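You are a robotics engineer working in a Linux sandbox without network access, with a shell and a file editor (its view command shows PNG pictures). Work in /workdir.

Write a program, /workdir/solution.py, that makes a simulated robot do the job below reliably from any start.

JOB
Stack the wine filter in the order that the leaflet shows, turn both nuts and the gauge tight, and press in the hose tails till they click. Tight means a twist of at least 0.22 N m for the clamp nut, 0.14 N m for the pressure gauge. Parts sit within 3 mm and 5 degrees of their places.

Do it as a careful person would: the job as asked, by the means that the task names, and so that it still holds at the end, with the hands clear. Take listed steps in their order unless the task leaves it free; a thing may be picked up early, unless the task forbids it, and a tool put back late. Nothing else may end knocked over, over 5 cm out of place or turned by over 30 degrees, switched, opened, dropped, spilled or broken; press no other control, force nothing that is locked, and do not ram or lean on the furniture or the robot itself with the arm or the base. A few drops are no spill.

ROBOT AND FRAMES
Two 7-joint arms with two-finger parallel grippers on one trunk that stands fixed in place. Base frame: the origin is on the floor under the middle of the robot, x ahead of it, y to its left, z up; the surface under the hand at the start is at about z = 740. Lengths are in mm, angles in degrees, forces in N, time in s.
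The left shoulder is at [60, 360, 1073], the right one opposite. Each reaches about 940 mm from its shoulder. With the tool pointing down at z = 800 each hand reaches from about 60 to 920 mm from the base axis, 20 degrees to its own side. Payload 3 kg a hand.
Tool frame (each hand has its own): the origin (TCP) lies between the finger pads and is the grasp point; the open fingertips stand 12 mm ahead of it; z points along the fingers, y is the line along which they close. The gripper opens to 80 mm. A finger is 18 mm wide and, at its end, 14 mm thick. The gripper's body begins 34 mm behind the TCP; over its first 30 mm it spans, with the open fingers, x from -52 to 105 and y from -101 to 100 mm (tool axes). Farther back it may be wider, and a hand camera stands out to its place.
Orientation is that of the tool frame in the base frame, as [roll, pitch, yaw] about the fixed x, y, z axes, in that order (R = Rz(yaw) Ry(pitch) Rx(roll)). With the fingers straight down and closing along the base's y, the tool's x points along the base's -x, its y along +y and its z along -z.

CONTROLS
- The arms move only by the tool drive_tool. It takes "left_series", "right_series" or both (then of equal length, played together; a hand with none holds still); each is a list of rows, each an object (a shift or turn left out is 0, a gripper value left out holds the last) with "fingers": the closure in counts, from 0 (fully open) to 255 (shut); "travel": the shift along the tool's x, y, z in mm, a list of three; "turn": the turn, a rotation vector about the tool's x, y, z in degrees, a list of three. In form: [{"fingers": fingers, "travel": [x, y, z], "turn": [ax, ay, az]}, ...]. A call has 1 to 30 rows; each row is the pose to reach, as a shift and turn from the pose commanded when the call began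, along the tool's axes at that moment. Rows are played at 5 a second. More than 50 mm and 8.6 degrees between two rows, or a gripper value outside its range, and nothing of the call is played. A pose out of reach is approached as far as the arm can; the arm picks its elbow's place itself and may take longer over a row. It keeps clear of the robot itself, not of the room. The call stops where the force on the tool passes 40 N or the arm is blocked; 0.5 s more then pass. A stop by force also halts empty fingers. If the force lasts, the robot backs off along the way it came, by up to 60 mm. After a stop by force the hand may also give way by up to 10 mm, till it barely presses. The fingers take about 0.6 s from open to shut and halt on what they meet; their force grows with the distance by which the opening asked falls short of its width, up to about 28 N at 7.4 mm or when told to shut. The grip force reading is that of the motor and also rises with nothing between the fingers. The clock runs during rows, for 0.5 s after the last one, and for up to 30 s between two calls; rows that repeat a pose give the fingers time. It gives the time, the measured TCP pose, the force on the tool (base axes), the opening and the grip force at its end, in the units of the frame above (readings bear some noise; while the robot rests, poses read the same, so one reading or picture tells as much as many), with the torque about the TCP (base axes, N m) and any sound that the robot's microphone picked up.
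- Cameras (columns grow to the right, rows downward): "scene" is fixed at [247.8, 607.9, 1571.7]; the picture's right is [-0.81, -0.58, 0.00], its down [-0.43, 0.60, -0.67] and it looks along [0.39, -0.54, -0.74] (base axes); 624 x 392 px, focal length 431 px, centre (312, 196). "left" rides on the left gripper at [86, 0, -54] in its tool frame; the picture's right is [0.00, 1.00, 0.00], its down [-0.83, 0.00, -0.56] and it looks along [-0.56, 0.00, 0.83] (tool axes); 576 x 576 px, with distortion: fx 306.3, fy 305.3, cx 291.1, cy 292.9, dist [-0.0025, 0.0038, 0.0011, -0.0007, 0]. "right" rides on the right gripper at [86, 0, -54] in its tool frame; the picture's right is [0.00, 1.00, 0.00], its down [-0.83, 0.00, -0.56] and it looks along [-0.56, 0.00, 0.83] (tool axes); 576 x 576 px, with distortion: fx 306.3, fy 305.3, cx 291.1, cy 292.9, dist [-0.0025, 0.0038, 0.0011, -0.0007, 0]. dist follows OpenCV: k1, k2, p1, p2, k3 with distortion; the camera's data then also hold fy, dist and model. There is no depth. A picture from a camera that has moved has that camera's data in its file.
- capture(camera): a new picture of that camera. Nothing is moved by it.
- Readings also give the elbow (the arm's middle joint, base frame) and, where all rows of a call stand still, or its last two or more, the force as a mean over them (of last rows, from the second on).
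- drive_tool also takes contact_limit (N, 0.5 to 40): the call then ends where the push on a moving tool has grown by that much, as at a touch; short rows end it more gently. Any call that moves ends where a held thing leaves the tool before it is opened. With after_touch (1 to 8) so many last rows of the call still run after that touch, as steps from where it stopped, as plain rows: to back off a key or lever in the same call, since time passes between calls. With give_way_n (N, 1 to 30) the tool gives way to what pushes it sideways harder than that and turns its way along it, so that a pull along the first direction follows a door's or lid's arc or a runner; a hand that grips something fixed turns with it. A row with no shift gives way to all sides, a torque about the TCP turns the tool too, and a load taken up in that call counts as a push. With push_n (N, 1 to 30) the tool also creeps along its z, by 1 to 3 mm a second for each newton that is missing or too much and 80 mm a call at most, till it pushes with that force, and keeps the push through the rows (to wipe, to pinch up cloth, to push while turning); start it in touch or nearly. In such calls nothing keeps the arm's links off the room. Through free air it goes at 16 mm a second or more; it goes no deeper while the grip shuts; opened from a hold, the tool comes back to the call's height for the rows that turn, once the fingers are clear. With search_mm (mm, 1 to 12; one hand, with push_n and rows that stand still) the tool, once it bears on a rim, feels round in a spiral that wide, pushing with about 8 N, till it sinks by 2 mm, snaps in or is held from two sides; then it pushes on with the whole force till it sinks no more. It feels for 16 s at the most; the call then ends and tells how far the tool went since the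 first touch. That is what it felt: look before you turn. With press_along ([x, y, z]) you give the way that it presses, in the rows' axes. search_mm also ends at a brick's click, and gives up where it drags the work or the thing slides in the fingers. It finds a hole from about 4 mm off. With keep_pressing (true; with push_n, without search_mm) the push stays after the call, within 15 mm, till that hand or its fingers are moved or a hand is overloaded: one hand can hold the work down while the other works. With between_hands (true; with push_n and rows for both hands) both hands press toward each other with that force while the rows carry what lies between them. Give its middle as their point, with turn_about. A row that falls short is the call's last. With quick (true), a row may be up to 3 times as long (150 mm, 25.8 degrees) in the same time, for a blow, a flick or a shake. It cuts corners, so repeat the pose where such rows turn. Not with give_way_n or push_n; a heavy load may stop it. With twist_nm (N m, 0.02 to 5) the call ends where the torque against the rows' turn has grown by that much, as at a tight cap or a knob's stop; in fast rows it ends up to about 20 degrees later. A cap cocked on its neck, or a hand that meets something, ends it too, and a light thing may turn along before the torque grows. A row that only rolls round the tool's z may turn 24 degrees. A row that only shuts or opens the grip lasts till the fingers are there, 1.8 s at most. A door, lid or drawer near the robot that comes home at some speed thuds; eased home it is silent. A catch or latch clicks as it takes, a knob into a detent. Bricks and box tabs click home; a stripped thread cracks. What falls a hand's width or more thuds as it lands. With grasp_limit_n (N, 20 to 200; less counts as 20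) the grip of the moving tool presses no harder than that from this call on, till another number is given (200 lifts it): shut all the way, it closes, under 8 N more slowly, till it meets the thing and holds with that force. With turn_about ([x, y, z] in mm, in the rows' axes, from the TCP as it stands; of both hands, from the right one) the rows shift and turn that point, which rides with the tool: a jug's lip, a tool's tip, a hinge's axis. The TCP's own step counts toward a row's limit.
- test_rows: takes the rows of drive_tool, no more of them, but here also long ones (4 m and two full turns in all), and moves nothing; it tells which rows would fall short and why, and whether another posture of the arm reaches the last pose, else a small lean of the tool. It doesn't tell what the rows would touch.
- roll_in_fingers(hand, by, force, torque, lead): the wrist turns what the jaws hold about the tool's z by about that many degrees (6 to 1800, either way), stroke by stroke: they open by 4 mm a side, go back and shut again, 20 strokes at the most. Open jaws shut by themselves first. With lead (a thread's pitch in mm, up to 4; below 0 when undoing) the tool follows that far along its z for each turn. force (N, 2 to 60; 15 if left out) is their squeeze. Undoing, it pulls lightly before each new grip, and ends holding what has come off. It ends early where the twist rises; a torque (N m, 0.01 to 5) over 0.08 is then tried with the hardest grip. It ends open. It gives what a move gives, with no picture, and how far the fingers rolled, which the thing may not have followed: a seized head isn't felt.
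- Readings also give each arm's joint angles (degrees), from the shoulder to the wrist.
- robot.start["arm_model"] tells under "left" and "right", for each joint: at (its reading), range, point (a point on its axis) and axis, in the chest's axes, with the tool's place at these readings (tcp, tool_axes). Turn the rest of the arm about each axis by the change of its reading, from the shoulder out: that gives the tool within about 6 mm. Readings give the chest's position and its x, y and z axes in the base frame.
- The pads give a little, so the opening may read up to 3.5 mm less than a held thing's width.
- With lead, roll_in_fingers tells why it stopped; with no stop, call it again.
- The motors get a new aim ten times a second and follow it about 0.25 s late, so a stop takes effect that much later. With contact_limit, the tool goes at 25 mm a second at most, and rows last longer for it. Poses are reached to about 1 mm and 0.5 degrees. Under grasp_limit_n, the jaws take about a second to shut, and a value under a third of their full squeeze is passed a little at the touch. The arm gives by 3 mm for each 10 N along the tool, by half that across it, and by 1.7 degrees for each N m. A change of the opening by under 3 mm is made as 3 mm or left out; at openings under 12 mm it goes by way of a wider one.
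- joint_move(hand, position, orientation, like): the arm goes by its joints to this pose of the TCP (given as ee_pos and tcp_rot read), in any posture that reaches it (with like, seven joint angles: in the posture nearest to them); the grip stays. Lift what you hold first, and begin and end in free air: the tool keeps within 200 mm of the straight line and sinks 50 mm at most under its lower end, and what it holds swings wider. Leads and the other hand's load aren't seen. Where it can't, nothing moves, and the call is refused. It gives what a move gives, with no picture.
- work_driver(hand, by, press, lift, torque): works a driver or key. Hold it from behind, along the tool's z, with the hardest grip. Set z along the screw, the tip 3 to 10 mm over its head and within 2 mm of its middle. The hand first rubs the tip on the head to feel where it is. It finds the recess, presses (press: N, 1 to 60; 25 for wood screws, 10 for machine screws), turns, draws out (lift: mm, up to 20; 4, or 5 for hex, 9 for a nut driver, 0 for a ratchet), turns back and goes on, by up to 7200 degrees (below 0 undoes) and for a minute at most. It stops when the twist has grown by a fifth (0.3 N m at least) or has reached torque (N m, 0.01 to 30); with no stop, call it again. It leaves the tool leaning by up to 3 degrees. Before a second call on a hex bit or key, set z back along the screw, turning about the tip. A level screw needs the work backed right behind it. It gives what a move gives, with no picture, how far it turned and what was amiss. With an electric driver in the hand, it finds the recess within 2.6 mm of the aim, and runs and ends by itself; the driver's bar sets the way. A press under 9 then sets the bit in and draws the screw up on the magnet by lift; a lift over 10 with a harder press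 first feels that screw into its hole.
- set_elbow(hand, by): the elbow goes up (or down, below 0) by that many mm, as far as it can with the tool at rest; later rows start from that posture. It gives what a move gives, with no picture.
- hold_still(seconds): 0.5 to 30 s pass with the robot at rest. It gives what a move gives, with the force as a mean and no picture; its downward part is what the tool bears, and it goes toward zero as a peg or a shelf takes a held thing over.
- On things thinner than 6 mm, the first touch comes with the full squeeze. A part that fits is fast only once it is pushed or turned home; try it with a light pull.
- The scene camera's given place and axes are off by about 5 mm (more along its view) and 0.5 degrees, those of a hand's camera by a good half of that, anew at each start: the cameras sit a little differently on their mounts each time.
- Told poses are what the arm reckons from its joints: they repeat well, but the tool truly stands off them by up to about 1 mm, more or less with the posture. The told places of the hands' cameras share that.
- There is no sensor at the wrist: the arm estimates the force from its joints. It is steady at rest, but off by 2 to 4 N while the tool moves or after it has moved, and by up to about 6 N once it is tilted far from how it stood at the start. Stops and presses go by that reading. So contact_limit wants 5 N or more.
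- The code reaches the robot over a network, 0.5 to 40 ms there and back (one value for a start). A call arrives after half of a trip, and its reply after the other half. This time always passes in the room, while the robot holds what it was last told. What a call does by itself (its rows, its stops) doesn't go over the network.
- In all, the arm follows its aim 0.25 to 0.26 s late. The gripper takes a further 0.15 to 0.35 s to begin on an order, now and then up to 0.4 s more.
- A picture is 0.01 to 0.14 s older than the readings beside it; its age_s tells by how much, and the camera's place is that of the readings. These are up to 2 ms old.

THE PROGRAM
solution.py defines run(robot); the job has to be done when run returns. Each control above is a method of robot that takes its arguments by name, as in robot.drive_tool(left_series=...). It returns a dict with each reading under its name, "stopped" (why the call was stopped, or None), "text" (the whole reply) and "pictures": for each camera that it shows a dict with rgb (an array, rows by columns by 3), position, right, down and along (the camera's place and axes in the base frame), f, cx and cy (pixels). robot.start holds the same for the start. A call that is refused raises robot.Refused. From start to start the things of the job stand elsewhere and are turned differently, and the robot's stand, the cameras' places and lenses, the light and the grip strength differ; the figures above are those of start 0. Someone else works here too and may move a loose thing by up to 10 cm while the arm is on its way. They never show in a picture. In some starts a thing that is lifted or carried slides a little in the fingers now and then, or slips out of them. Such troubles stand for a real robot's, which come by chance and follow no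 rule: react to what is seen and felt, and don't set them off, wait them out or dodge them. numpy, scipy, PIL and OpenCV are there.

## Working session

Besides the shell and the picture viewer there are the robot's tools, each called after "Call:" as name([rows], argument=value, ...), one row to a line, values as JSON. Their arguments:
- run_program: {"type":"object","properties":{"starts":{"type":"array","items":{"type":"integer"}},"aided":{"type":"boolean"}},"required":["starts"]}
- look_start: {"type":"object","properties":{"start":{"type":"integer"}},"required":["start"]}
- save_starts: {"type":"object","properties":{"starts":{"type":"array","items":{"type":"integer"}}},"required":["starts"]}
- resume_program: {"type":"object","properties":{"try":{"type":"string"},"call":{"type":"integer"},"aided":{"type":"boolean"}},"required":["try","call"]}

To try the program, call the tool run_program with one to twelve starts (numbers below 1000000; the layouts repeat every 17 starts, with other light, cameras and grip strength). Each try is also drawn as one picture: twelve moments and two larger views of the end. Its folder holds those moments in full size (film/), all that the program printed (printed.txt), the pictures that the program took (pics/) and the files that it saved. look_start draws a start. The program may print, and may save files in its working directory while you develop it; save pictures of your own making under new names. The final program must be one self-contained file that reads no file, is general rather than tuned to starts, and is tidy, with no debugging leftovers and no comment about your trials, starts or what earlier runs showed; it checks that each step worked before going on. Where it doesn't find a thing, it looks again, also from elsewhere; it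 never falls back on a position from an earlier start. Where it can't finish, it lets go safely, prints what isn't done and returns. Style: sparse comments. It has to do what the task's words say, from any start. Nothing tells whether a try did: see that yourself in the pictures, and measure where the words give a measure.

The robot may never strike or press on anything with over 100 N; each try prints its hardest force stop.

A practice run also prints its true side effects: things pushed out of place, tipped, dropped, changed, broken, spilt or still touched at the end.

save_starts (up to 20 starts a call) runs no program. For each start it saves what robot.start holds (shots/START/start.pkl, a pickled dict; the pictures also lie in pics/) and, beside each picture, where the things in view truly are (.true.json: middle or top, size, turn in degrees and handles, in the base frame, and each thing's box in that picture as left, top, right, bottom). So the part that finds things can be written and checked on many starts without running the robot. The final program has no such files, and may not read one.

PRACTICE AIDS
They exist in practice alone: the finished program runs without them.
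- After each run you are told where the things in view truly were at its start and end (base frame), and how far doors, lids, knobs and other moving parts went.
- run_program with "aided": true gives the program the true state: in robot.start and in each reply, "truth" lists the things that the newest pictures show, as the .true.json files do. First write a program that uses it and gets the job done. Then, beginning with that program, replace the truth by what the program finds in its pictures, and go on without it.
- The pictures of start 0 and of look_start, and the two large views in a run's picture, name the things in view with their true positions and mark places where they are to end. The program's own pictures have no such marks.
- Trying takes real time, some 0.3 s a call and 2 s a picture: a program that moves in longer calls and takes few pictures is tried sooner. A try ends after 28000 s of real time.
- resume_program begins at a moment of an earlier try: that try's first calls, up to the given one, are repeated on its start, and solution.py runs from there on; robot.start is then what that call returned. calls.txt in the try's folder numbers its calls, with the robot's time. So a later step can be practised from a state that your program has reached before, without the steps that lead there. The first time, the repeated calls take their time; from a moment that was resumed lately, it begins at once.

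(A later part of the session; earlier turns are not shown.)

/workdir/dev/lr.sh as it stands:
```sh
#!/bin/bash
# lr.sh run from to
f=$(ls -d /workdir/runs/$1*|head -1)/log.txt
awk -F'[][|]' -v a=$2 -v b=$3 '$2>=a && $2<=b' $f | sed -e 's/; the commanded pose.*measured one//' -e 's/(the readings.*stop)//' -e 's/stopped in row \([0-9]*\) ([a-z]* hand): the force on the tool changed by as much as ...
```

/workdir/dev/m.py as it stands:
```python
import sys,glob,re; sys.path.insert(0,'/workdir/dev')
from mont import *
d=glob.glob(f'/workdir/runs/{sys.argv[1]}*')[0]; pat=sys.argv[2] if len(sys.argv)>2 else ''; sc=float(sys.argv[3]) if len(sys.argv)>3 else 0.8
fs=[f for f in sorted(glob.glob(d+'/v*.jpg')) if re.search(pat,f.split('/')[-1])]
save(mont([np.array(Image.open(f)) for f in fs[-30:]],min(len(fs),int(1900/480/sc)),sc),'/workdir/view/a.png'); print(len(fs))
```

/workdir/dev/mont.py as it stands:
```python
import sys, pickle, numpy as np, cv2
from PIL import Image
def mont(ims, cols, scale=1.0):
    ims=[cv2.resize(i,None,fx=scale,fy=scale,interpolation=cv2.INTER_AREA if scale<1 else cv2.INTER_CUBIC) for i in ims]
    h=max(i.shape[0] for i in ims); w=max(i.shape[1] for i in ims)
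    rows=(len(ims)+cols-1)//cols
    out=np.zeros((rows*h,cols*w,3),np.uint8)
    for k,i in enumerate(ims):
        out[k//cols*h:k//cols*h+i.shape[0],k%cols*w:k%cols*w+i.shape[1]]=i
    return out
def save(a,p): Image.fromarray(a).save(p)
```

View /workdir/view/a.png

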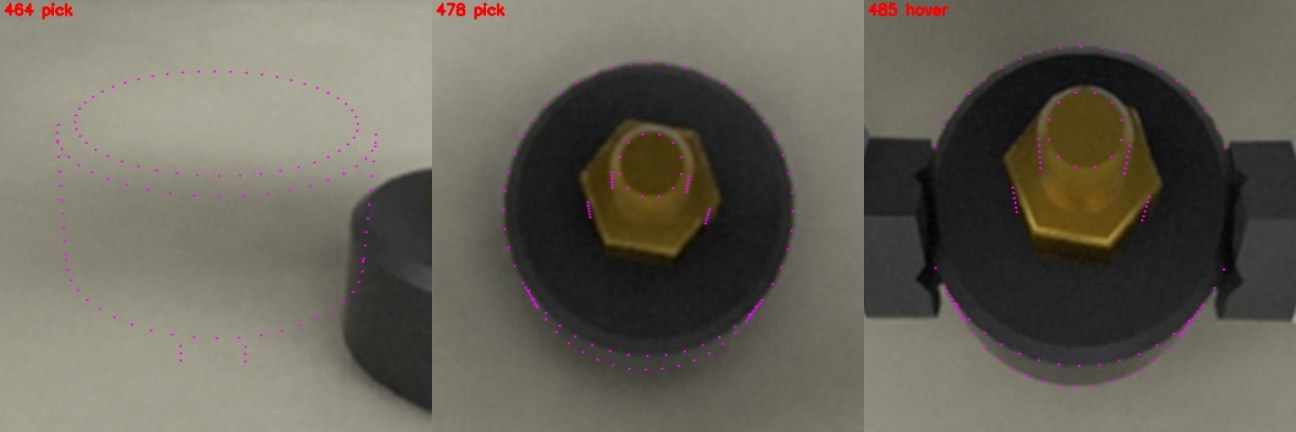

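```bash
cd /workdir && grep -n "SETBACK\|PLAN green\|placed green" runs/029_start165/log.txt | cut -c1-330 | head -40
```

```text
632:[500|685] PLAN green tail 43.10 right [ 755.11 -111.74  753.2 ]y58.4l[0. 0.] {'width': 21.6, 'lift': 0.0, 'gap': 9.0, 'skew': 0.0, 'short': 0.0, 'aside': 0.0, 'opening': 39.6} [0. 0. 1.] None [400.71   0.71 753.2 ]y45.0l[ 0. -0.] stopover [382.32 -17.68 750.8 ]r[-35.18  84.92  35.18]
637:[505|707] SETBACK the green tail isn't where it was
639:[506|708] PLAN green tail 38.04 right [ 749.34 -121.6   760.59]y57.7l[ 25.36 -16.02] {'width': 21.6, 'lift': 4.5, 'gap': 7.0, 'skew': 0.0, 'short': 0.0, 'aside': 0.0, 'opening': 35.6} [0. 0. 1.] None [537.9   48.39 787.17]y-179.9l[  0.09 -60.01] stopover None
693:[551|774]   placed green tail [-0.28 -0.04  8.21] [-0.01 -0.12 -0.  ] [0.41 0.39 0.49] 0.49 through 0.07 [0.86]
697:[554|778]   placed green tail [-0.5  -0.39  7.41] [0.58 0.44 0.  ] [0.42 0.53] 0.53 through 0.20 [0.64]
701:[557|782]   placed green tail [-0.27 -0.28  7.74] [-0.06 -0.46  0.  ] [0.41 0.51] 0.51 through 0.08 [0.83]
717:[572|799] SETBACK the green tail doesn't go home
722:[576|804]   placed green tail [-0.36  0.08  8.25] [0.25 0.09 0.  ] [0.43 0.32 0.54] 0.54 through 0.15 [0.66]
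726:[579|808]   placed green tail [ 0.79 -0.45 -0.89] [-0.47 -1.98  0.  ] [0.49 0.46 0.47] 0.49 through 0.31 [0.8]
742:[594|825]   placed green tail [-0.04  0.01  8.22] [ 0.12 -0.59 -0.  ] [0.41 0.38 0.5 ] 0.50 through 0.14 [0.86]
746:[597|829]   placed green tail [-0.44 -0.38  7.57] [0.6  0.56 0.  ] [0.41 0.52] 0.52 through 0.20 [0.63]
750:[600|833]   placed green tail [-0.11 -0.03  8.14] [ 0.12 -0.22 -0.  ] [0.42 0.48 0.49] 0.49 through 0.07 [0.86]
751:[600|833] SETBACK the green tail isn't down in its place
753:[601|834] PLAN green tail 26.80 left [548.4   48.27 792.96]y-150.0l[ 22.5  -38.97] {'width': 21.6, 'lift': 0.0, 'gap': 9.0, 'skew': 0.0, 'short': 0.0, 'aside': 0.0, 'opening': 39.6} [0. 0. 1.] None [547.75  48.46 787.39]y-134.9l[ 32.03 -31.97] stopover None
860:[678|973] SETBACK the green tail won't go on
872:[689|990]   placed green tail [0.15 0.49 0.17] [ 0.96 -0.17 -0.  ] [0.12 0.1  0.05] 0.12 through 0.89 [0.34]
876:[692|993]   placed green tail [-1.    0.09 -1.47] [0.13 1.2  0.  ] [0.13 0.08 0.06] 0.13 through 0.81 [0.35]
877:[692|993] PLAN green tail 17.27 right [400.   0. 766.]y165.0l[ 5.18 19.32] {'width': 21.6, 'lift': 0.0, 'gap': 9.0, 'skew': 0.0, 'short': 0.0, 'aside': 0.0, 'opening': 39.6} [0. 0. 1.] None [547.87  48.35 787.43]y-0.0l[ -0.03 -20.01] stopover None
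882:[697|1010] SETBACK the green tail isn't where it was
890:[704|1021]   placed green tail [ 0.05  0.68 -1.71] [ 0.64 -0.13 -0.  ] [0.08 0.06 0.05] 0.08 through 0.92 [0.34]
894:[707|1025]   placed green tail [-1.42  0.27 -0.87] [ 0.84  1.44 -0.  ] [0.11 0.04 0.02] 0.11 through 0.76 [0.35]
903:[715|1043] PLAN green tail 17.26 left [400.42   1.83 766.  ]y-150.0l[-10.    17.32] {'width': 21.6, 'lift': 0.0, 'gap': 9.0, 'skew': 0.0, 'short': 0.0, 'aside': 0.0, 'opening': 39.6} [0. 0. 1.] None [547.81  47.97 787.57]y15.0l[  5.19 -19.31] stopover None
911:[722|1061] SETBACK the green tail has moved
917:[727|1068]   placed green tail [ 0.12  0.79 -1.52] [ 1.04 -0.01 -0.  ] [0.09 0.07 0.05] 0.09 through 0.91 [0.34]
921:[730|1072]   placed green tail [0.04 0.62 0.28] [ 1.2   0.04 -0.  ] [0.12 0.1  0.04] 0.12 through 0.91 [0.34]
928:[736|1080] PLAN green tail 17.27 right [400.7   -0.95 766.  ]y165.0l[ 5.18 19.32] {'width': 21.6, 'lift': 0.0, 'gap': 9.0, 'skew': 0.0, 'short': 0.0, 'aside': 0.0, 'opening': 39.6} [0. 0. 1.] None [547.73  48.46 787.58]y0.0l[ -0.01 -20.  ] stopover None
937:[744|1102] SETBACK the green tail has moved
943:[749|1109]   placed green tail [-0.39  0.55  0.29] [ 1.56  0.42 -0.  ] [0.13 0.07 0.06] 0.13 through 0.86 [0.36]
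947:[752|1114]   placed green tail [ 0.54  0.28 -1.68] [ 0.19 -0.48 -0.  ] [0.08 0.04 0.04] 0.08 through 0.91 [0.34]
954:[758|1122] PLAN green tail 17.27 left [400.49  -1.26 766.  ]y-150.0l[-10.    17.32] {'width': 21.6, 'lift': 0.0, 'gap': 9.0, 'skew': 0.0, 'short': 0.0, 'aside': 0.0, 'opening': 39.6} [0. 0. 1.] None [547.71  48.44 787.53]y15.1l[  5.23 -19.3 ] stopover None
962:[765|1143] SETBACK the green tail has moved
969:[771|1152]   placed green tail [-0.1   0.38  0.19] [0.81 0.09 0.  ] [0.11 0.08 0.03] 0.11 through 0.79 [0.35]
973:[774|1157]   placed green tail [ 0.95  0.12 -1.6 ] [ 0.1  -0.86  0.  ] [0.1  0.07 0.05] 0.10 through 0.92 [0.34]
980:[780|1164] PLAN green tail 17.27 right [400.65  -0.92 766.  ]y165.0l[ 5.18 19.32] {'width': 21.6, 'lift': 0.0, 'gap': 9.0, 'skew': 0.0, 'short': 0.0, 'aside': 0.0, 'opening': 39.6} [0. 0. 1.] None [547.84  48.54 787.27]y0.0l[ -0.01 -20.01] stopover None
988:[787|1185] SETBACK the green tail has moved
994:[792|1193]   placed green tail [-0.02  0.15  0.04] [ 0.29 -0.12  0.  ] [0.1  0.06 0.02] 0.10 through 0.91 [0.34]
998:[795|1197]   placed green tail [-0.16  0.26  0.04] [ 0.97  0.1  -0.  ] [0.1  0.07 0.05] 0.10 through 0.84 [0.35]
1005:[801|1207] PLAN green tail 17.27 left [400.72  -1.24 766.  ]y-150.0l[-10.    17.32] {'width': 21.6, 'lift': 0.0, 'gap': 9.0, 'skew': 0.0, 'short': 0.0, 'aside': 0.0, 'opening': 39.6} [0. 0. 1.] None [547.66  48.25 787.41]y15.1l[  5.23 -19.3 ] stopover None
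1014:[809|1230] SETBACK the green tail has moved
1020:[814|1237]   placed green tail [ 0.86  0.23 -1.61] [ 0.16 -0.9  -0.  ] [0.1  0.07 0.04] 0.10 through 0.91 [0.34]
```

```bash
cd /workdir && cat src/d_world.py
```

```text
# ---------------------------------------------------------------- the table top

ON_A_SURFACE = (6, 6, 0.7, 0.4, 0.4, 6)
ROUGHLY_LEVEL = (6, 6, 2.5, 3, 3, 8)


class Thing:
    def __init__(self, kind, T, merit=0.0, eye=None):
        self.kind, self.T, self.merit, self.eye = kind, T, merit, eye

    @property
    def middle(self):
        return carry(self.T, self.kind.shape.middle)

    @property
    def points(self):
        """Whether it has a way along the table, as a plate has, or a round part on its side."""
        return self.kind.family == "plate" or self.kind.family != "disc" and 20 < between(self.T[:3, 2], UP) < 160

    @property
    def heading(self):
        return heading(self.T[:3, 0 if self.kind.family == "plate" else 2])


def within(p, xs, ys):
    return xs[0] < p[0] < xs[1] and ys[0] < p[1] < ys[1]


class World:
    """Where things are. The built parts' poses are in the frame of the filter's base."""

    def __init__(self):
        self.base = self.tray = self.leaflet = None
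        self.loose, self.built = [], []

    def filter_parts(self):
        return [(BASE, self.base)] + [(thing.kind.shape, self.base @ thing.T) for thing in self.built]

    def obstacles(self, without=None):
        found = [(shape, T) for shape, T in ((TRAY, self.tray), (LEAFLET, self.leaflet)) if T is not None]
        found += [] if self.leaflet is None else [(LEAFLET_STAND, self.leaflet @ inv(LEAFLET_STANCE))]
        found += [] if self.base is None else self.filter_parts()
        return found + [(thing.kind.shape, thing.T) for thing in self.loose if thing is not without]

    def count(self, family):
        return sum(thing.kind.family == family for thing in self.built)

    def level(self):
        """The height of the stack's top over the table."""
        return FIRST_TOP + PITCH * self.count("plate")

    def room(self, p):
        return min(shape.distance(carry(inv(T), [p + 8 * UP]))[0] for shape, T in self.obstacles())

    def floor(self, p, kind):
        """The height of what a part at p would be resting on."""
        if self.base is not None and within(carry(inv(self.base), p), DECK_X, DECK_Y):
            on_stack = p[2] > TABLE + self.level() - RECESS and BASE.solids[1].side(*carry(inv(self.base), p)[:2]) < 0
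            return TABLE + (self.level() if on_stack else DECK)
        q = np.full(3, np.inf) if self.tray is None else carry(inv(self.tray), p)
        if kind.family == "disc" and min(apart(q, post) for post in POSTS) < 18:
            return TABLE + POST_TOP
        return TABLE + TRAY_TOP * within(q, TRAY_X, TRAY_Y)

    def settled(self, kind, T, tolerance):
        """The resting pose that T is nearly in, or else T itself."""
        middle, slope = carry(T, kind.shape.middle), between(T[:3, 2], UP)
        rest, floor = min(kind.rests, key=lambda rest: abs(rest[0] - slope)), self.floor(middle, kind)
        if abs(rest[0] - slope) > tolerance or abs(middle[2] - rest[1] - floor) > tolerance / 2:
            return T
        return kind.resting(np.r_[middle[:2], floor], rest, heading(T[:3, 2] if rest[0] % 180 else T[:3, 0] * T[2, 2]))

    def prepare(self, view):
        view.classify()
        if self.leaflet is not None:
            view.blank(LEAFLET, self.leaflet, 4)

    def find_leaflet(self, views):
        on_page = carry(LEAFLET_STANCE, lattice((8, 30, 70, 110), np.linspace(-200, 200, 11), [0]))
        beside = np.vstack([lattice((-8, -20), np.linspace(-200, 200, 11), [0]),
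                            carry(LEAFLET_STANCE, lattice((0, 25, 50, 75), (-240, -220, 220, 240), [0]))])

        def merit(options):
            a, table = np.radians(options[:, 2:]), []
            for P in (on_page, beside):
                X = np.stack([options[:, :1] + P[:, 0] * np.cos(a) - P[:, 1] * np.sin(a),
                              options[:, 1:2] + P[:, 0] * np.sin(a) + P[:, 1] * np.cos(a), TABLE + P[:, 2] + 0 * a], -1)
                pixels = [view.at(view.project(X)) for view in views]
                known = sum(view.open[at].sum(1) for view, at in zip(views, pixels))
                bare = sum((view.colours[0][at] * view.open[at]).sum(1) for view, at in zip(views, pixels))
                table.append((bare + 15) / (known + 30))
            return table[1] - table[0]

        options = lattice(np.arange(660, 1000, 15.0), np.arange(-300, 420, 30.0), np.arange(-24, 25, 4.0))
        for step in (6.0, 2.0):
            best = options[merit(options).argmax()]
            options = best + step * lattice(*[np.arange(-3, 4)] * 3) * [1, 2, 0.25]
        if merit(best[None])[0] > 0.45:
            self.leaflet = flat((*best[:2], TABLE), best[2]) @ LEAFLET_STANCE

    def find_tray(self, views):
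        found = []
        for view in views:
            for uv, radius in view.patches("slate", 15)[:2]:
                T = view.scan(TRAY_KIND, TRAY_KIND.rests[0], view.meet(uv, TABLE), np.arange(-30, 31, 10), 100)
                if T is not None:
                    T, met = measure(views, TRAY, T, (10, 10, 0.3, 0.05, 0.05, 4), reaches=(12, 8, 5, 3))
                    found.append((np.sort(met)[-2:].mean(), len(found), T))
        if found and max(found)[0] > 0.2:
            self.tray = max(found)[2]

    def find_base(self, views):
        """Goes by the two coloured rings round the ports."""
        found = []
        for view in views:
            rings = []
            for paint in ("red", "green"):
                mask = ((view.colours[PAINT_NUMBER[paint]] > 0.5) & (view.open > 0)).astype(np.uint8)
                outlines = cv2.findContours(cv2.dilate(mask, np.ones((3, 3))), cv2.RETR_EXTERNAL, cv2.CHAIN_APPROX_NONE)[0]
                rings.append([view.meet(np.array(cv2.minEnclosingCircle(o)[0]), TABLE + DECK) for o in outlines if len(o) > 25])
            for red, green in ((r, g) for r in rings[0] for g in rings[1] if 85 < apart(r, g) < 125):
                yaw = heading(red - green) - 90
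                T = flat((red + green) / 2 - DECK * UP - way(yaw) * PORTS["red tail"][0], yaw)
                T, met = measure([view], BASE, T, ON_A_SURFACE, [(t.kind.shape, T @ t.T) for t in self.built], (7, 5, 3, 2, 1.5))
                found.append((met[0], len(found), T))
        if found and max(found)[0] > 0.3:
            self.base = max(found)[2]
            return True
        return False

    def sight(self, view, kind, rest, uv):
        """The part of this kind that rests in this way round a pixel, if there is one."""
        floor = self.floor(view.meet(uv, TABLE + self.level() + rest[1]), kind)
        if floor < TABLE + self.level():
            floor = TABLE + POST_TOP * (kind.family == "disc")
        for _ in range(2):
            floor = self.floor(view.meet(uv, floor + rest[1]), kind)
        yaws = np.arange(0, 180, 10) if kind.family == "plate" else np.arange(0, 360, 20) if rest[0] % 180 else [0]
        T = view.scan(kind, rest, view.meet(uv, floor + rest[1]) - rest[1] * UP, yaws, 0.9 * kind.patch)
        if T is None:
            return None
        T, met = measure([view], kind.shape, T, ROUGHLY_LEVEL)
        agreement, share = view.likeness(kind, T)
        if share[0] > 0.6 and agreement[0] > 0.4 and met[0] > 0.35:
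            merit = (agreement[0] + 2 * met[0]) / 3 * min(1, 0.5 + 0.55 * share[0])
            return Thing(kind, self.settled(kind, T, 8), merit - 0.08 * (rest is not kind.rests[0]), view.T[:3, 3])

    def sightings(self, view, kinds):
        self.prepare(view)
        found = []
        for kind in kinds:
            for uv, radius in (patch for paint in kind.paints for patch in view.patches(paint, 2.5)):
                p = view.meet(uv, TABLE + 10)
                if 0.35 < radius / view.scale(p) / kind.patch < 1.7 and within(p, (150, 1000), (-800, 900)):
                    found += [self.sight(view, kind, rest, uv) for rest in kind.rests]
        return [thing for thing in found if thing]

    def hidden(self, thing, eye):
        return any(shape.hides(carry(inv(T), thing.middle[None]), carry(inv(T), eye), 0.3)[0]
                   for shape, T in self.obstacles(thing) if shape is not TRAY)

    def observe(self, views):
        """Takes in what the views show, and forgets the things that they show to be gone."""
        kinds = [kind for kind in KINDS.values() if sum(thing.kind is kind for thing in self.built) < kind.count]
        seen = [thing for view in views for thing in self.sightings(view, kinds)]
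        for thing in self.loose:
            checks = [view.likeness(thing.kind, thing.T) for view in views if not self.hidden(thing, view.T[:3, 3])]
            gone = any(share[0] > 0.85 and agreement[0] < 0.25 for agreement, share in checks)
            renewed = any(other.kind is thing.kind and other.merit > min(thing.merit - 0.1, 0.65)
                          and apart(other.middle, thing.middle) < thing.kind.patch for other in seen)
            if not gone and not renewed:
                seen.append(thing)
        self.loose = []
        for thing in sorted(seen, key=lambda t: -t.merit):
            middle, kind = thing.middle, thing.kind
            if thing.merit < 0.48 or sum(other.kind is kind for other in self.loose + self.built) >= kind.count:
                continue
            if any(apart(middle, other.middle) < 0.6 * (min(kind.patch, 20) + min(other.kind.patch, 20)) for other in self.loose):
                continue
            if thing.eye is None or not self.hidden(thing, thing.eye):
                self.loose.append(thing)
        for thing in self.loose:
            thing.eye = None
```

```bash
cd /workdir && dev/lr.sh 029_start165 524 572 210
```

```text
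[524|731] . r drive 2 [538.5 48.1 801.1]y179.8l[ -0.2 -58.5] F [2.5 1.9 4.1] w 20.60 43.40 q [109 77 -64 125 -15 -12 -79] 
[525|732] . r drive 2 [538.5 48.2 801. ]y179.7l[ -0.32 -58.5 ] F [2.9 1.2 4.5] w 20.60 42.90 q [109 77 -64 125 -15 -12 -79] 
[526|732] . r drive 2 [538.5 48.2 801. ]y179.7l[ -0.32 -58.5 ] F [2.8 1.3 4.6] w 20.60 42.80 q [109 77 -64 125 -15 -12 -79] 
[527|733] . r drive 2 [537.4 47.8 800.5]y179.7l[ -0.32 -58.4 ] F [1.4 1.7 2.7] w 20.60 43.30 q [110 77 -64 126 -15 -12 -78] 
[528|734] . r drive 2 [537.2 47.6 799.7]y179.8l[ -0.22 -58.3 ] F [0.9 1.8 1.9] w 20.60 43.30 q [109 77 -64 125 -15 -12 -78] 
[528|734] over [-1.05 -0.27 1.6 ] [ 0.08 -0.32 -0.08]
[529|736] . r drive 7 {'contact_limit': 7} [537.1 47.6 794.7]y179.8l[ -0.34 -58.2 ] F [-1.2 0.6 1.9] w 20.60 42.70 q [109 77 -64 125 -15 -12 -78] TOUCH 7; the commanded pose now lies on the row's line, as far a
[529|736] down [-1.15 -0.27 7.9 ] [ 0.03 -0.22 -0.16]
[530|738] . r drive 4 {'contact_limit': 13} [537.1 47.6 794.7]y179.8l[ -0.34 -58.2 ] F [-0.7 0.2 2.1] w 20.60 42.40 q [109 77 -64 125 -15 -12 -78] TOUCH 4; the commanded pose now lies on the row's line, as far 
[530|738] pushed [-1.15 -0.27 7.9 ] [ 0.03 -0.22 -0.16]
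[531|739] . r drive 4 [537.3 47.7 811.9]y180.0l[ -0.28 -57.8 ] F [-1.3 -0.2 0.3] w 20.60 42.90 q [109 74 -65 126 -16 -12 -80] 
[532|739] in hand [-0.19 0. 1.45] [-0. 2.12 -0.02] 0.71 0.56
[532|739] base [612.75 99.98 739.69]r[ 0.01 0.01 -0.12] moved [0.05 0.32 0.02] [0.83] 69.50
[533|740] . r drive 2 [538.6 47.4 809.6]y179.8l[ -0.06 -55.7 ] F [-0.5 -0.1 0.6] w 20.60 42.80 q [107 72 -64 126 -18 -12 -80] 
[534|741] . r drive 2 [537.9 48.4 806.1]y179.9l[ 0.04 -55.7 ] F [-0.2 0.6 1.7] w 20.60 43.00 q [107 72 -64 126 -17 -12 -80] 
[535|742] . r drive 2 [537.9 48.2 804.3]y179.9l[ 0.04 -55.7 ] F [-1.1 0.2 1. ] w 20.60 43.20 q [107 72 -64 125 -17 -12 -80] 
[536|743] . r drive 2 [539.4 48.5 802.4]y179.8l[ -0.06 -55.7 ] F [-1.5 -0.5 0.5] w 20.60 42.50 q [107 73 -63 125 -17 -12 -80] 
[537|744] . r drive 2 [538. 48. 801.2]y179.9l[ 0.04 -55.8 ] F [-0.8 -0.3 0.9] w 20.60 43.30 q [107 73 -63 125 -17 -12 -80] 
[537|744] over [-0.23 -0.19 1.79] [0.22 0.06 0.08]
[538|746] . r drive 7 {'contact_limit': 7} [538.4 48.5 794.9]y179.9l[ 0.04 -55.7 ] F [-1.2 -0.2 1.3] w 20.60 42.60 q [107 74 -63 125 -17 -12 -80] TOUCH 6; the commanded pose now lies on the row's line, as far a
[538|746] down [0.17 0.31 6.79] [0.22 0.16 0.08]
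[539|748] . r drive 7 {'contact_limit': 22} [538.1 48.4 794.7]y179.7l[ -0.29 -56. ] F [-2.3 -0.1 1. ] w 20.60 42.80 q [107 74 -63 125 -17 -12 -79] TOUCH 7; the commanded pose now lies on the row's line, as far 
[540|750] . r drive 8 {'contact_limit': 28} [538.3 48.1 793.8]y179.5l[ -0.21 -56.2 ] F [-1.5 -1. -0.1] w 20.60 42.70 q [107 75 -63 125 -17 -12 -79] TOUCH 8; the commanded pose now lies on the row's line, as far
[541|752] . r drive 8 {'contact_limit': 33} [538.6 47.9 793.1]y179.5l[ -0.08 -56.6 ] F [-3.5 -4.2 29.3] w 20.60 42.40 q [108 75 -63 125 -16 -12 -78] 
[542|754] . r drive 1 161 [538.6 47.8 793.1]y179.6l[ -0.1 -56.6] F [-1.8 -0.7 -0.3] w 29.40 0.00 q [108 75 -63 125 -16 -12 -78] 
[543|755] . r drive 6 [539.3 48.3 902.2]y179.9l[ 0.04 -55.9 ] F [-1.2 -0.7 -0.5] w 29.40 0.00 q [111 58 -71 130 -24 -7 -86] 
[544|755] . r test_ 16 [539.3 48.3 902.2]y179.9l[ 0.04 -55.9 ] F [-1.2 -0.7 -0.5] w 29.40 0.00 q [111 58 -71 130 -24 -7 -86] {'right hand would fall short': 'row 14, 15, 16 (row 14: joint 7 at its end (1 is at 
[545|761] . r drive 25 [ 411.3 -474.3 1053.2]y14.3l[ 0.02 -4.54] F [-0.4 1.4 1.4] w 29.40 0.10 q [ 116 44 -138 153 34 64 -60] 
[546|762] . r drive 3 [ 400.5 -519.3 1062.1]y-0.1l[ 0.1 -0.1] F [-0.3 0.6 -0.1] w 29.40 0.00 q [ 107 41 -137 148 30 67 -50] 
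[547|768] . r joint 1 {'position': [400.0, -520.0, 1060.0], 'like': [-25.20112364547507, -30.0, 0.0, 140.0, 0.0, 70.0, -25.201123645475064], 'orientation': [180.0, 0.0, 180.0]} [ 400.1 -520.1 1059.9]y-0.0l[0.1 
[548|769] . r joint 1 {'position': [400.0, -520.0, 1060.0], 'like': [-25.20112364547507, -30.0, 0.0, 140.0, 0.0, 70.0, -25.201123645475064], 'orientation': [180.0, 0.0, 180.0]} [ 400.2 -520. 1059.8]y-0.0l[0.1 0
[549|769] . r test_ 16 [ 400.2 -520. 1059.8]y-0.0l[0.1 0.1] F [-0.2 1.6 1. ] w 29.40 0.10 q [-30 -30 4 150 2 60 -27] {'every row is in reach': ''}
[550|774] . r drive 19 0 [532.9 56.5 874.9]y-29.8l[-5.06 -8.63] F [-0.8 -0.4 1.3] w 80.00 0.10 q [ 5 36 42 109 -46 49 103] 
[551|774] base [612.54 100.41 740.01]r[0.01 0.01 0.09] moved [-0.21 0.42 0.32] [0.83] 101.20
[551|774] placed green tail [-0.28 -0.04 8.21] [-0.01 -0.12 -0. ] [0.41 0.39 0.49] 0.49 through 0.07 [0.86]
[552|774] . r test_ 12 [532.9 56.5 874.9]y-29.8l[-5.06 -8.63] F [-0.8 -0.4 1.3] w 80.00 0.10 q [ 5 36 42 109 -46 49 103] {'every row is in reach': ''}
[553|778] . r drive 15 0 [533.4 39.8 875. ]y29.8l[ 4.84 -8.86] F [-0.8 0.7 0.3] w 80.00 0.10 q [-10 38 52 116 -52 39 45] 
[554|778] base [612.67 99.78 739.97]r[-0.01 -0.01 0.04] moved [ 0.13 -0.62 -0.03] [0.73] 109.40
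[554|778] placed green tail [-0.5 -0.39 7.41] [0.58 0.44 0. ] [0.42 0.53] 0.53 through 0.20 [0.64]
[555|778] . r test_ 12 [533.4 39.8 875. ]y29.8l[ 4.84 -8.86] F [-0.8 0.7 0.3] w 80.00 0.10 q [-10 38 52 116 -52 39 45] {'every row is in reach': ''}
[556|782] . r drive 15 0 [533.9 55.6 875.8]y-30.1l[-5.07 -8.74] F [-0.5 0.4 0.8] w 80.00 0.10 q [ 5 36 42 109 -46 49 103] 
[557|782] base [612.69 100.17 740.01]r[ 0.01 -0. 0.09] moved [0.03 0.39 0.03] [0.85] 99.70
[557|782] placed green tail [-0.27 -0.28 7.74] [-0.06 -0.46 0. ] [0.41 0.51] 0.51 through 0.08 [0.83]
[558|782] . r test_ 12 [533.9 55.6 875.8]y-30.1l[-5.07 -8.74] F [-0.5 0.4 0.8] w 80.00 0.10 q [ 5 36 42 109 -46 49 103] {'every row is in reach': ''}
[559|786] . r drive 15 255 [546.9 48.2 866.7]y30.3l[0.22 0.01] F [-0.2 1.2 1.2] w 0.00 32.90 q [ -7 46 53 105 -45 53 37] 
[560|786] base [612.47 100.21 740.2 ]r[-0.01 0.01 0.05] moved [-0.22 0.04 0.19] [0.79] 106.50
[561|787] . r drive 2 [548.3 48.4 839.9]y30.2l[0.22 0.01] F [-0.2 0.3 0.4] w 0.00 33.20 q [ -5 48 50 105 -47 51 38] 
[562|788] . r drive 2 [547.4 47.7 837. ]y30.2l[0.22 0.01] F [-0.9 0.2 1.3] w 0.00 33.40 q [ -5 48 50 105 -47 50 38] 
[563|789] . r drive 2 [547.3 47.7 834.9]y30.2l[0.22 0.01] F [-0.6 0.1 1.7] w 0.00 33.50 q [ -5 48 50 105 -48 50 38] 
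[564|790] . r drive 2 [548.2 48.6 832.8]y30.2l[0.22 0.01] F [-1.6 0.1 2.1] w 0.00 33.50 q [ -5 49 50 105 -48 50 38] 
[565|791] . r drive 2 [546.9 48.2 831.7]y30.2l[0.22 0.01] F [-0.5 0.4 1.9] w 0.00 33.00 q [ -5 49 50 105 -48 50 38] 
[566|792] . r drive 2 [547.8 47.8 833.8]y30.2l[0.22 0.01] F [-0.8 0.7 0.4] w 0.00 33.20 q [ -5 49 50 105 -48 51 38] 
[567|792] . r drive 2 [546.9 48.5 832.9]y30.2l[0.22 0.01] F [-0.4 0.2 1. ] w 0.00 33.20 q [ -5 49 50 105 -48 50 38] 
[568|793] . r drive 2 [548.4 48.7 832. ]y30.2l[0.22 0.01] F [-1. 0.5 1.2] w 0.00 33.40 q [ -5 49 50 104 -48 50 38] 
[569|796] . r drive 10 {'contact_limit': 22} [548.4 48.4 820. ]y30.2l[-0.1 0.17] F [-0.6 0.3 6.6] w 0.00 33.10 q [ -4 50 49 104 -49 50 39] 
[570|797] . r drive 3 {'contact_limit': 28} [548.8 49.7 820. ]y30.2l[-0.05 0.09] F [-1.3 -1.2 14.3] w 0.00 33.00 q [ -4 50 49 104 -49 50 39] 
[571|798] . r drive 4 {'contact_limit': 33} [549.3 50.7 819.9]y30.3l[-0.04 -0.14] F [-2.1 -2.6 23.6] w 0.00 33.30 q [ -4 50 49 104 -49 50 39] 
[572|799] . r drive 2 [548.4 48.6 857.7]y30.2l[-0.15 0.26] F [-1. 0.8 -2. ] w 0.00 33.70 q [ -6 47 52 105 -46 53 37] 
[572|799] SETBACK the green tail doesn't go home
```

```bash
cd /workdir && python dev/m.py 029_start165 '_(5[0-9][0-9]|6[0-3][0-9]|69[0-9]|72[0-9])_(pick|hover|placed)' 0.62
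```

```text
20
```

View /workdir/view/a.png

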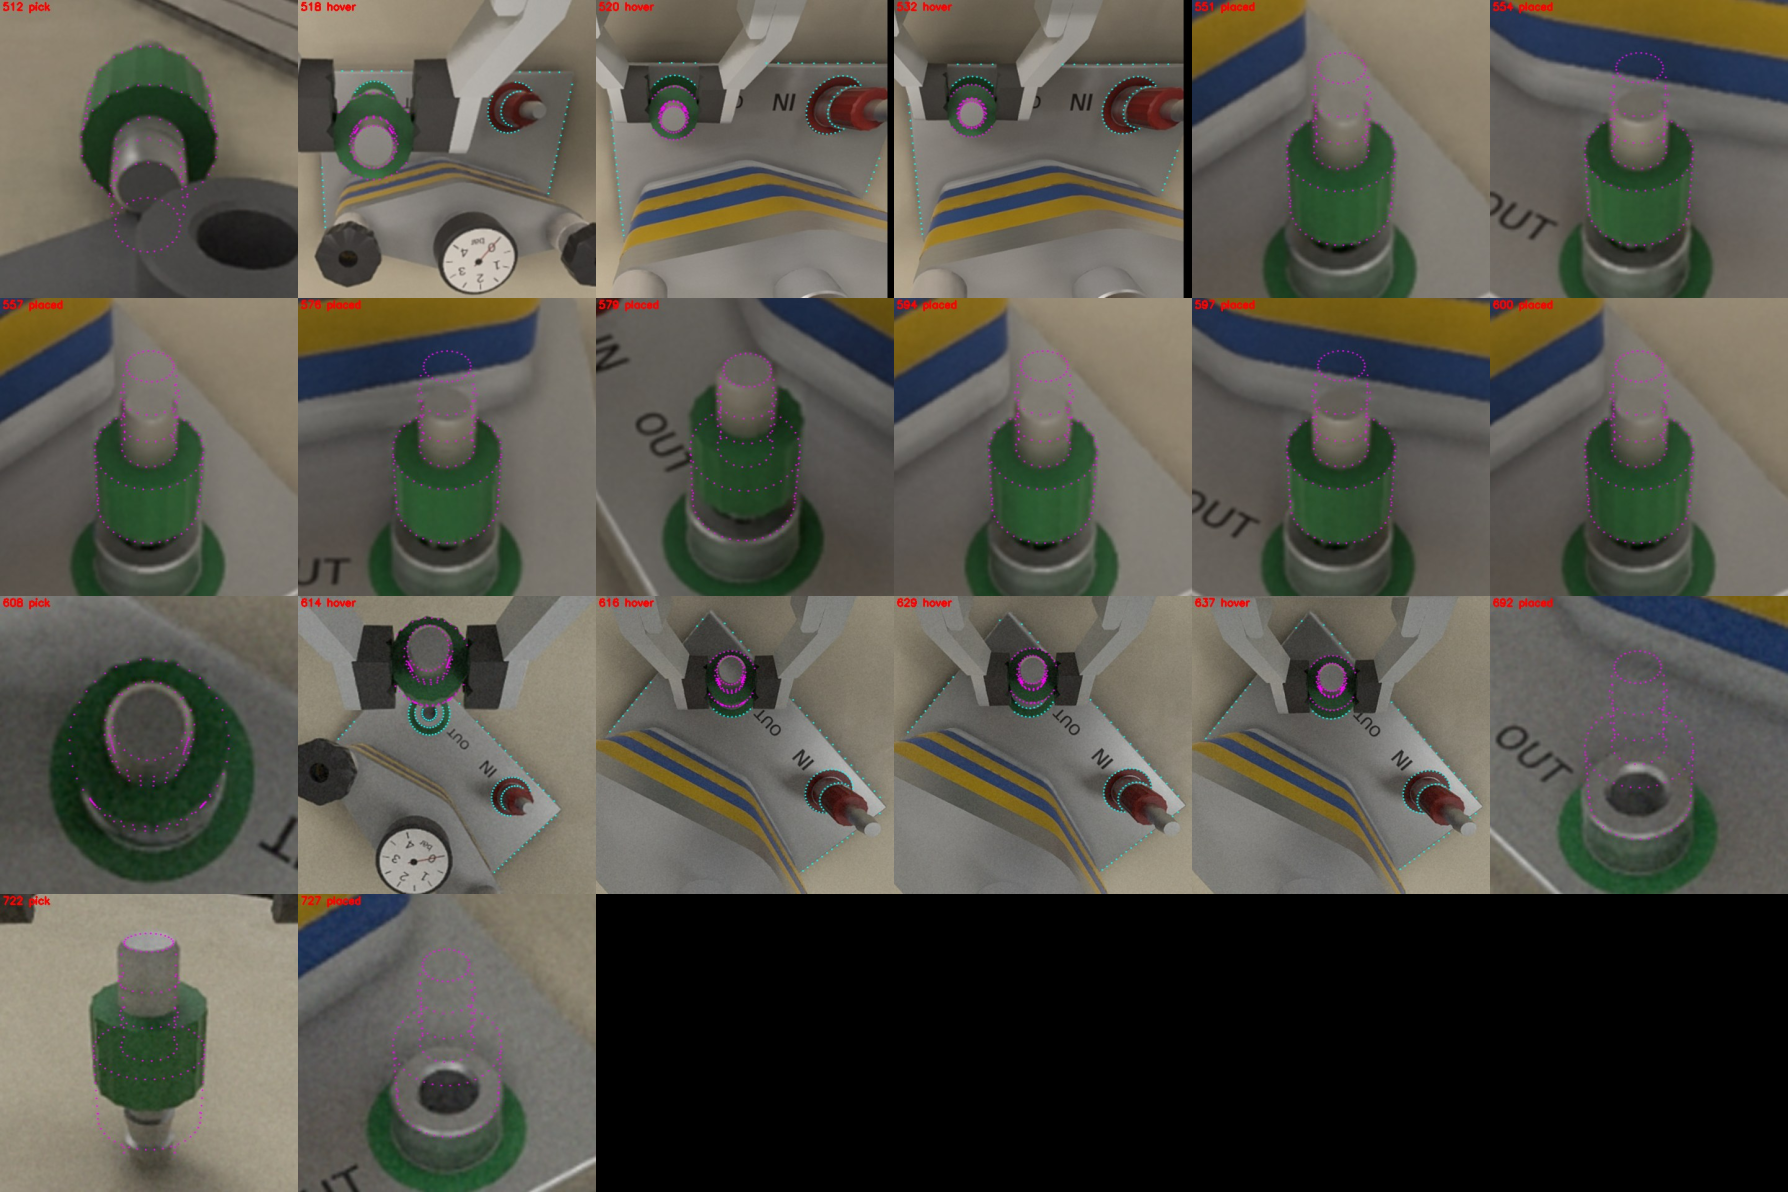

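```bash
cd /workdir && dev/lr.sh 029_start165 500 523 250 | grep -v "test_"; grep -n "green tail \[" runs/029_start165/log.txt | head -8 | cut -c1-150
```

```text
[500|685] . l drive 2 [534.1 143.7 955.4]y29.9l[ 4.81 -8.77] F [-1.5 1.6 -0.6] w 80.00 0.00 q [-27 4 53 135 -20 38 70] 
[500|685] PLAN green tail 43.10 right [ 755.11 -111.74 753.2 ]y58.4l[0. 0.] {'width': 21.6, 'lift': 0.0, 'gap': 9.0, 'skew': 0.0, 'short': 0.0, 'aside': 0.0, 'opening': 39.6} [0. 0. 1.] None [400.71 0.71 753.2 ]y45.0l[ 0. -0.] stopover [382.32 -17.68
[501|702] . l drive 11 [ 398.9 518.9 1061.6]y0.2l[ 0.1 -0.3] F [-0.3 0.3 0.8] w 80.00 0.20 q [-31 -31 6 150 3 60 -28] 
[504|707] . r drive 17 129 [ 754.9 -111.2 868.4]y58.4l[-0.05 -0.09] F [ 0.7 0. -1. ] w 39.30 0.10 q [ 19 47 0 78 0 55 -38] 
[505|707] SETBACK the green tail isn't where it was
[506|708] . r drive 2 [ 754.9 -112.1 954.5]y58.4l[-0.09 0.05] F [ 0. -0.1 -0.4] w 39.30 0.00 q [ 19 41 1 76 -1 64 -38] 
[506|708] PLAN green tail 38.04 right [ 749.34 -121.6 760.59]y57.7l[ 25.36 -16.02] {'width': 21.6, 'lift': 4.5, 'gap': 7.0, 'skew': 0.0, 'short': 0.0, 'aside': 0.0, 'opening': 35.6} [0. 0. 1.] None [537.9 48.39 787.17]y-179.9l[ 0.09 -60.01] stopover 
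[509|712] . r drive 10 142 [ 749.7 -121.6 876.5]y57.8l[ 25.44 -15.9 ] F [-0.5 -0.8 0. ] w 35.30 0.10 q [ 3 39 17 100 28 21 -67] 
[511|714] . r drive 4 142 [ 749.2 -120.7 801.8]y58.0l[ 25.47 -16.23] F [-1.3 0.1 0. ] w 35.30 0.10 q [ 2 48 19 98 28 15 -71] 
[512|714] sized green tail [ 750.05 -120.31 750.7 ] slope 90.76 [0.5 0.47]
[512|714] laid [ 749.97 -120.41 750.77] [0.5 0.46]
[513|715] . r drive 2 [ 750. -121.5 784.7]y57.4l[ 25.19 -15.92] F [-0.3 -0.5 0. ] w 35.30 0.20 q [ 3 51 18 96 28 15 -71] 
[514|717] . r drive 3 {'contact_limit': 8} [ 750.1 -121. 760.5]y57.4l[ 25.25 -15.83] F [-1.3 -0.9 1.6] w 35.30 0.10 q [ 2 54 19 95 27 13 -72] 
[515|718] . r drive 1 255 [ 750.1 -121. 760.4]y57.4l[ 25.25 -15.83] F [-1.1 -0.9 1.6] w 20.60 43.30 q [ 2 54 19 95 27 13 -72] 
[517|724] . r drive 26 [536.8 47.4 955.2]y-179.8l[ 0.36 -60.1 ] F [-0.2 -1.1 -0.2] w 20.60 42.50 q [117 58 -78 133 -21 -6 -90] 
[518|724] in hand [-1.37 0.03 1.46] [-0. 2.02 -0.02] 0.57 0.38
[518|724] base [612.47 100.13 739.79]r[ 0. -0. 0.07] moved [-0.15 -0.37 0. ] [0.86] 63.50
[519|726] . r drive 7 [538.7 47.6 811.9]y-179.8l[ 0.05 -58.2 ] F [-0.9 0.4 1.1] w 20.60 43.60 q [109 75 -65 126 -16 -12 -80] 
[520|726] in hand [ 0.05 -0.03 0.1 ] [0.01 0.2 0.17] 0.57 0.57
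[520|726] base [612.7 99.67 739.67]r[-0. 0. -0.11] moved [ 0.23 -0.47 -0.12] [0.82] 68.50
[521|728] . r drive 2 [537.7 48.7 808.3]y179.8l[ -0.36 -58.2 ] F [-0.2 -0.1 1.6] w 20.60 43.00 q [110 75 -65 126 -15 -12 -79] 
[522|729] . r drive 2 [538.6 47.9 805.2]y179.8l[ -0.36 -58.2 ] F [-0.4 0.4 1.8] w 20.60 42.70 q [109 76 -65 126 -15 -12 -79] 
[523|730] . r drive 2 [538.8 47.6 802.5]y179.8l[ -0.2 -58.4] F [1.5 1.3 3.5] w 20.60 42.50 q [109 76 -64 125 -15 -12 -79] 
52:[51|77]     green tail [ 751.08 -119.2   750.8 ] 90 0.72
644:[512|714]   sized green tail [ 750.05 -120.31  750.7 ] slope 90.76 [0.5  0.47]
693:[551|774]   placed green tail [-0.28 -0.04  8.21] [-0.01 -0.12 -0.  ] [0.41 0.39 0.49] 0.49 through 0.07 [0.86]
697:[554|778]   placed green tail [-0.5  -0.39  7.41] [0.58 0.44 0.  ] [0.42 0.53] 0.53 through 0.20 [0.64]
701:[557|782]   placed green tail [-0.27 -0.28  7.74] [-0.06 -0.46  0.  ] [0.41 0.51] 0.51 through 0.08 [0.83]
722:[576|804]   placed green tail [-0.36  0.08  8.25] [0.25 0.09 0.  ] [0.43 0.32 0.54] 0.54 through 0.15 [0.66]
726:[579|808]   placed green tail [ 0.79 -0.45 -0.89] [-0.47 -1.98  0.  ] [0.49 0.46 0.47] 0.49 through 0.31 [0.8]
742:[594|825]   placed green tail [-0.04  0.01  8.22] [ 0.12 -0.59 -0.  ] [0.41 0.38 0.5 ] 0.50 through 0.14 [0.86]
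```

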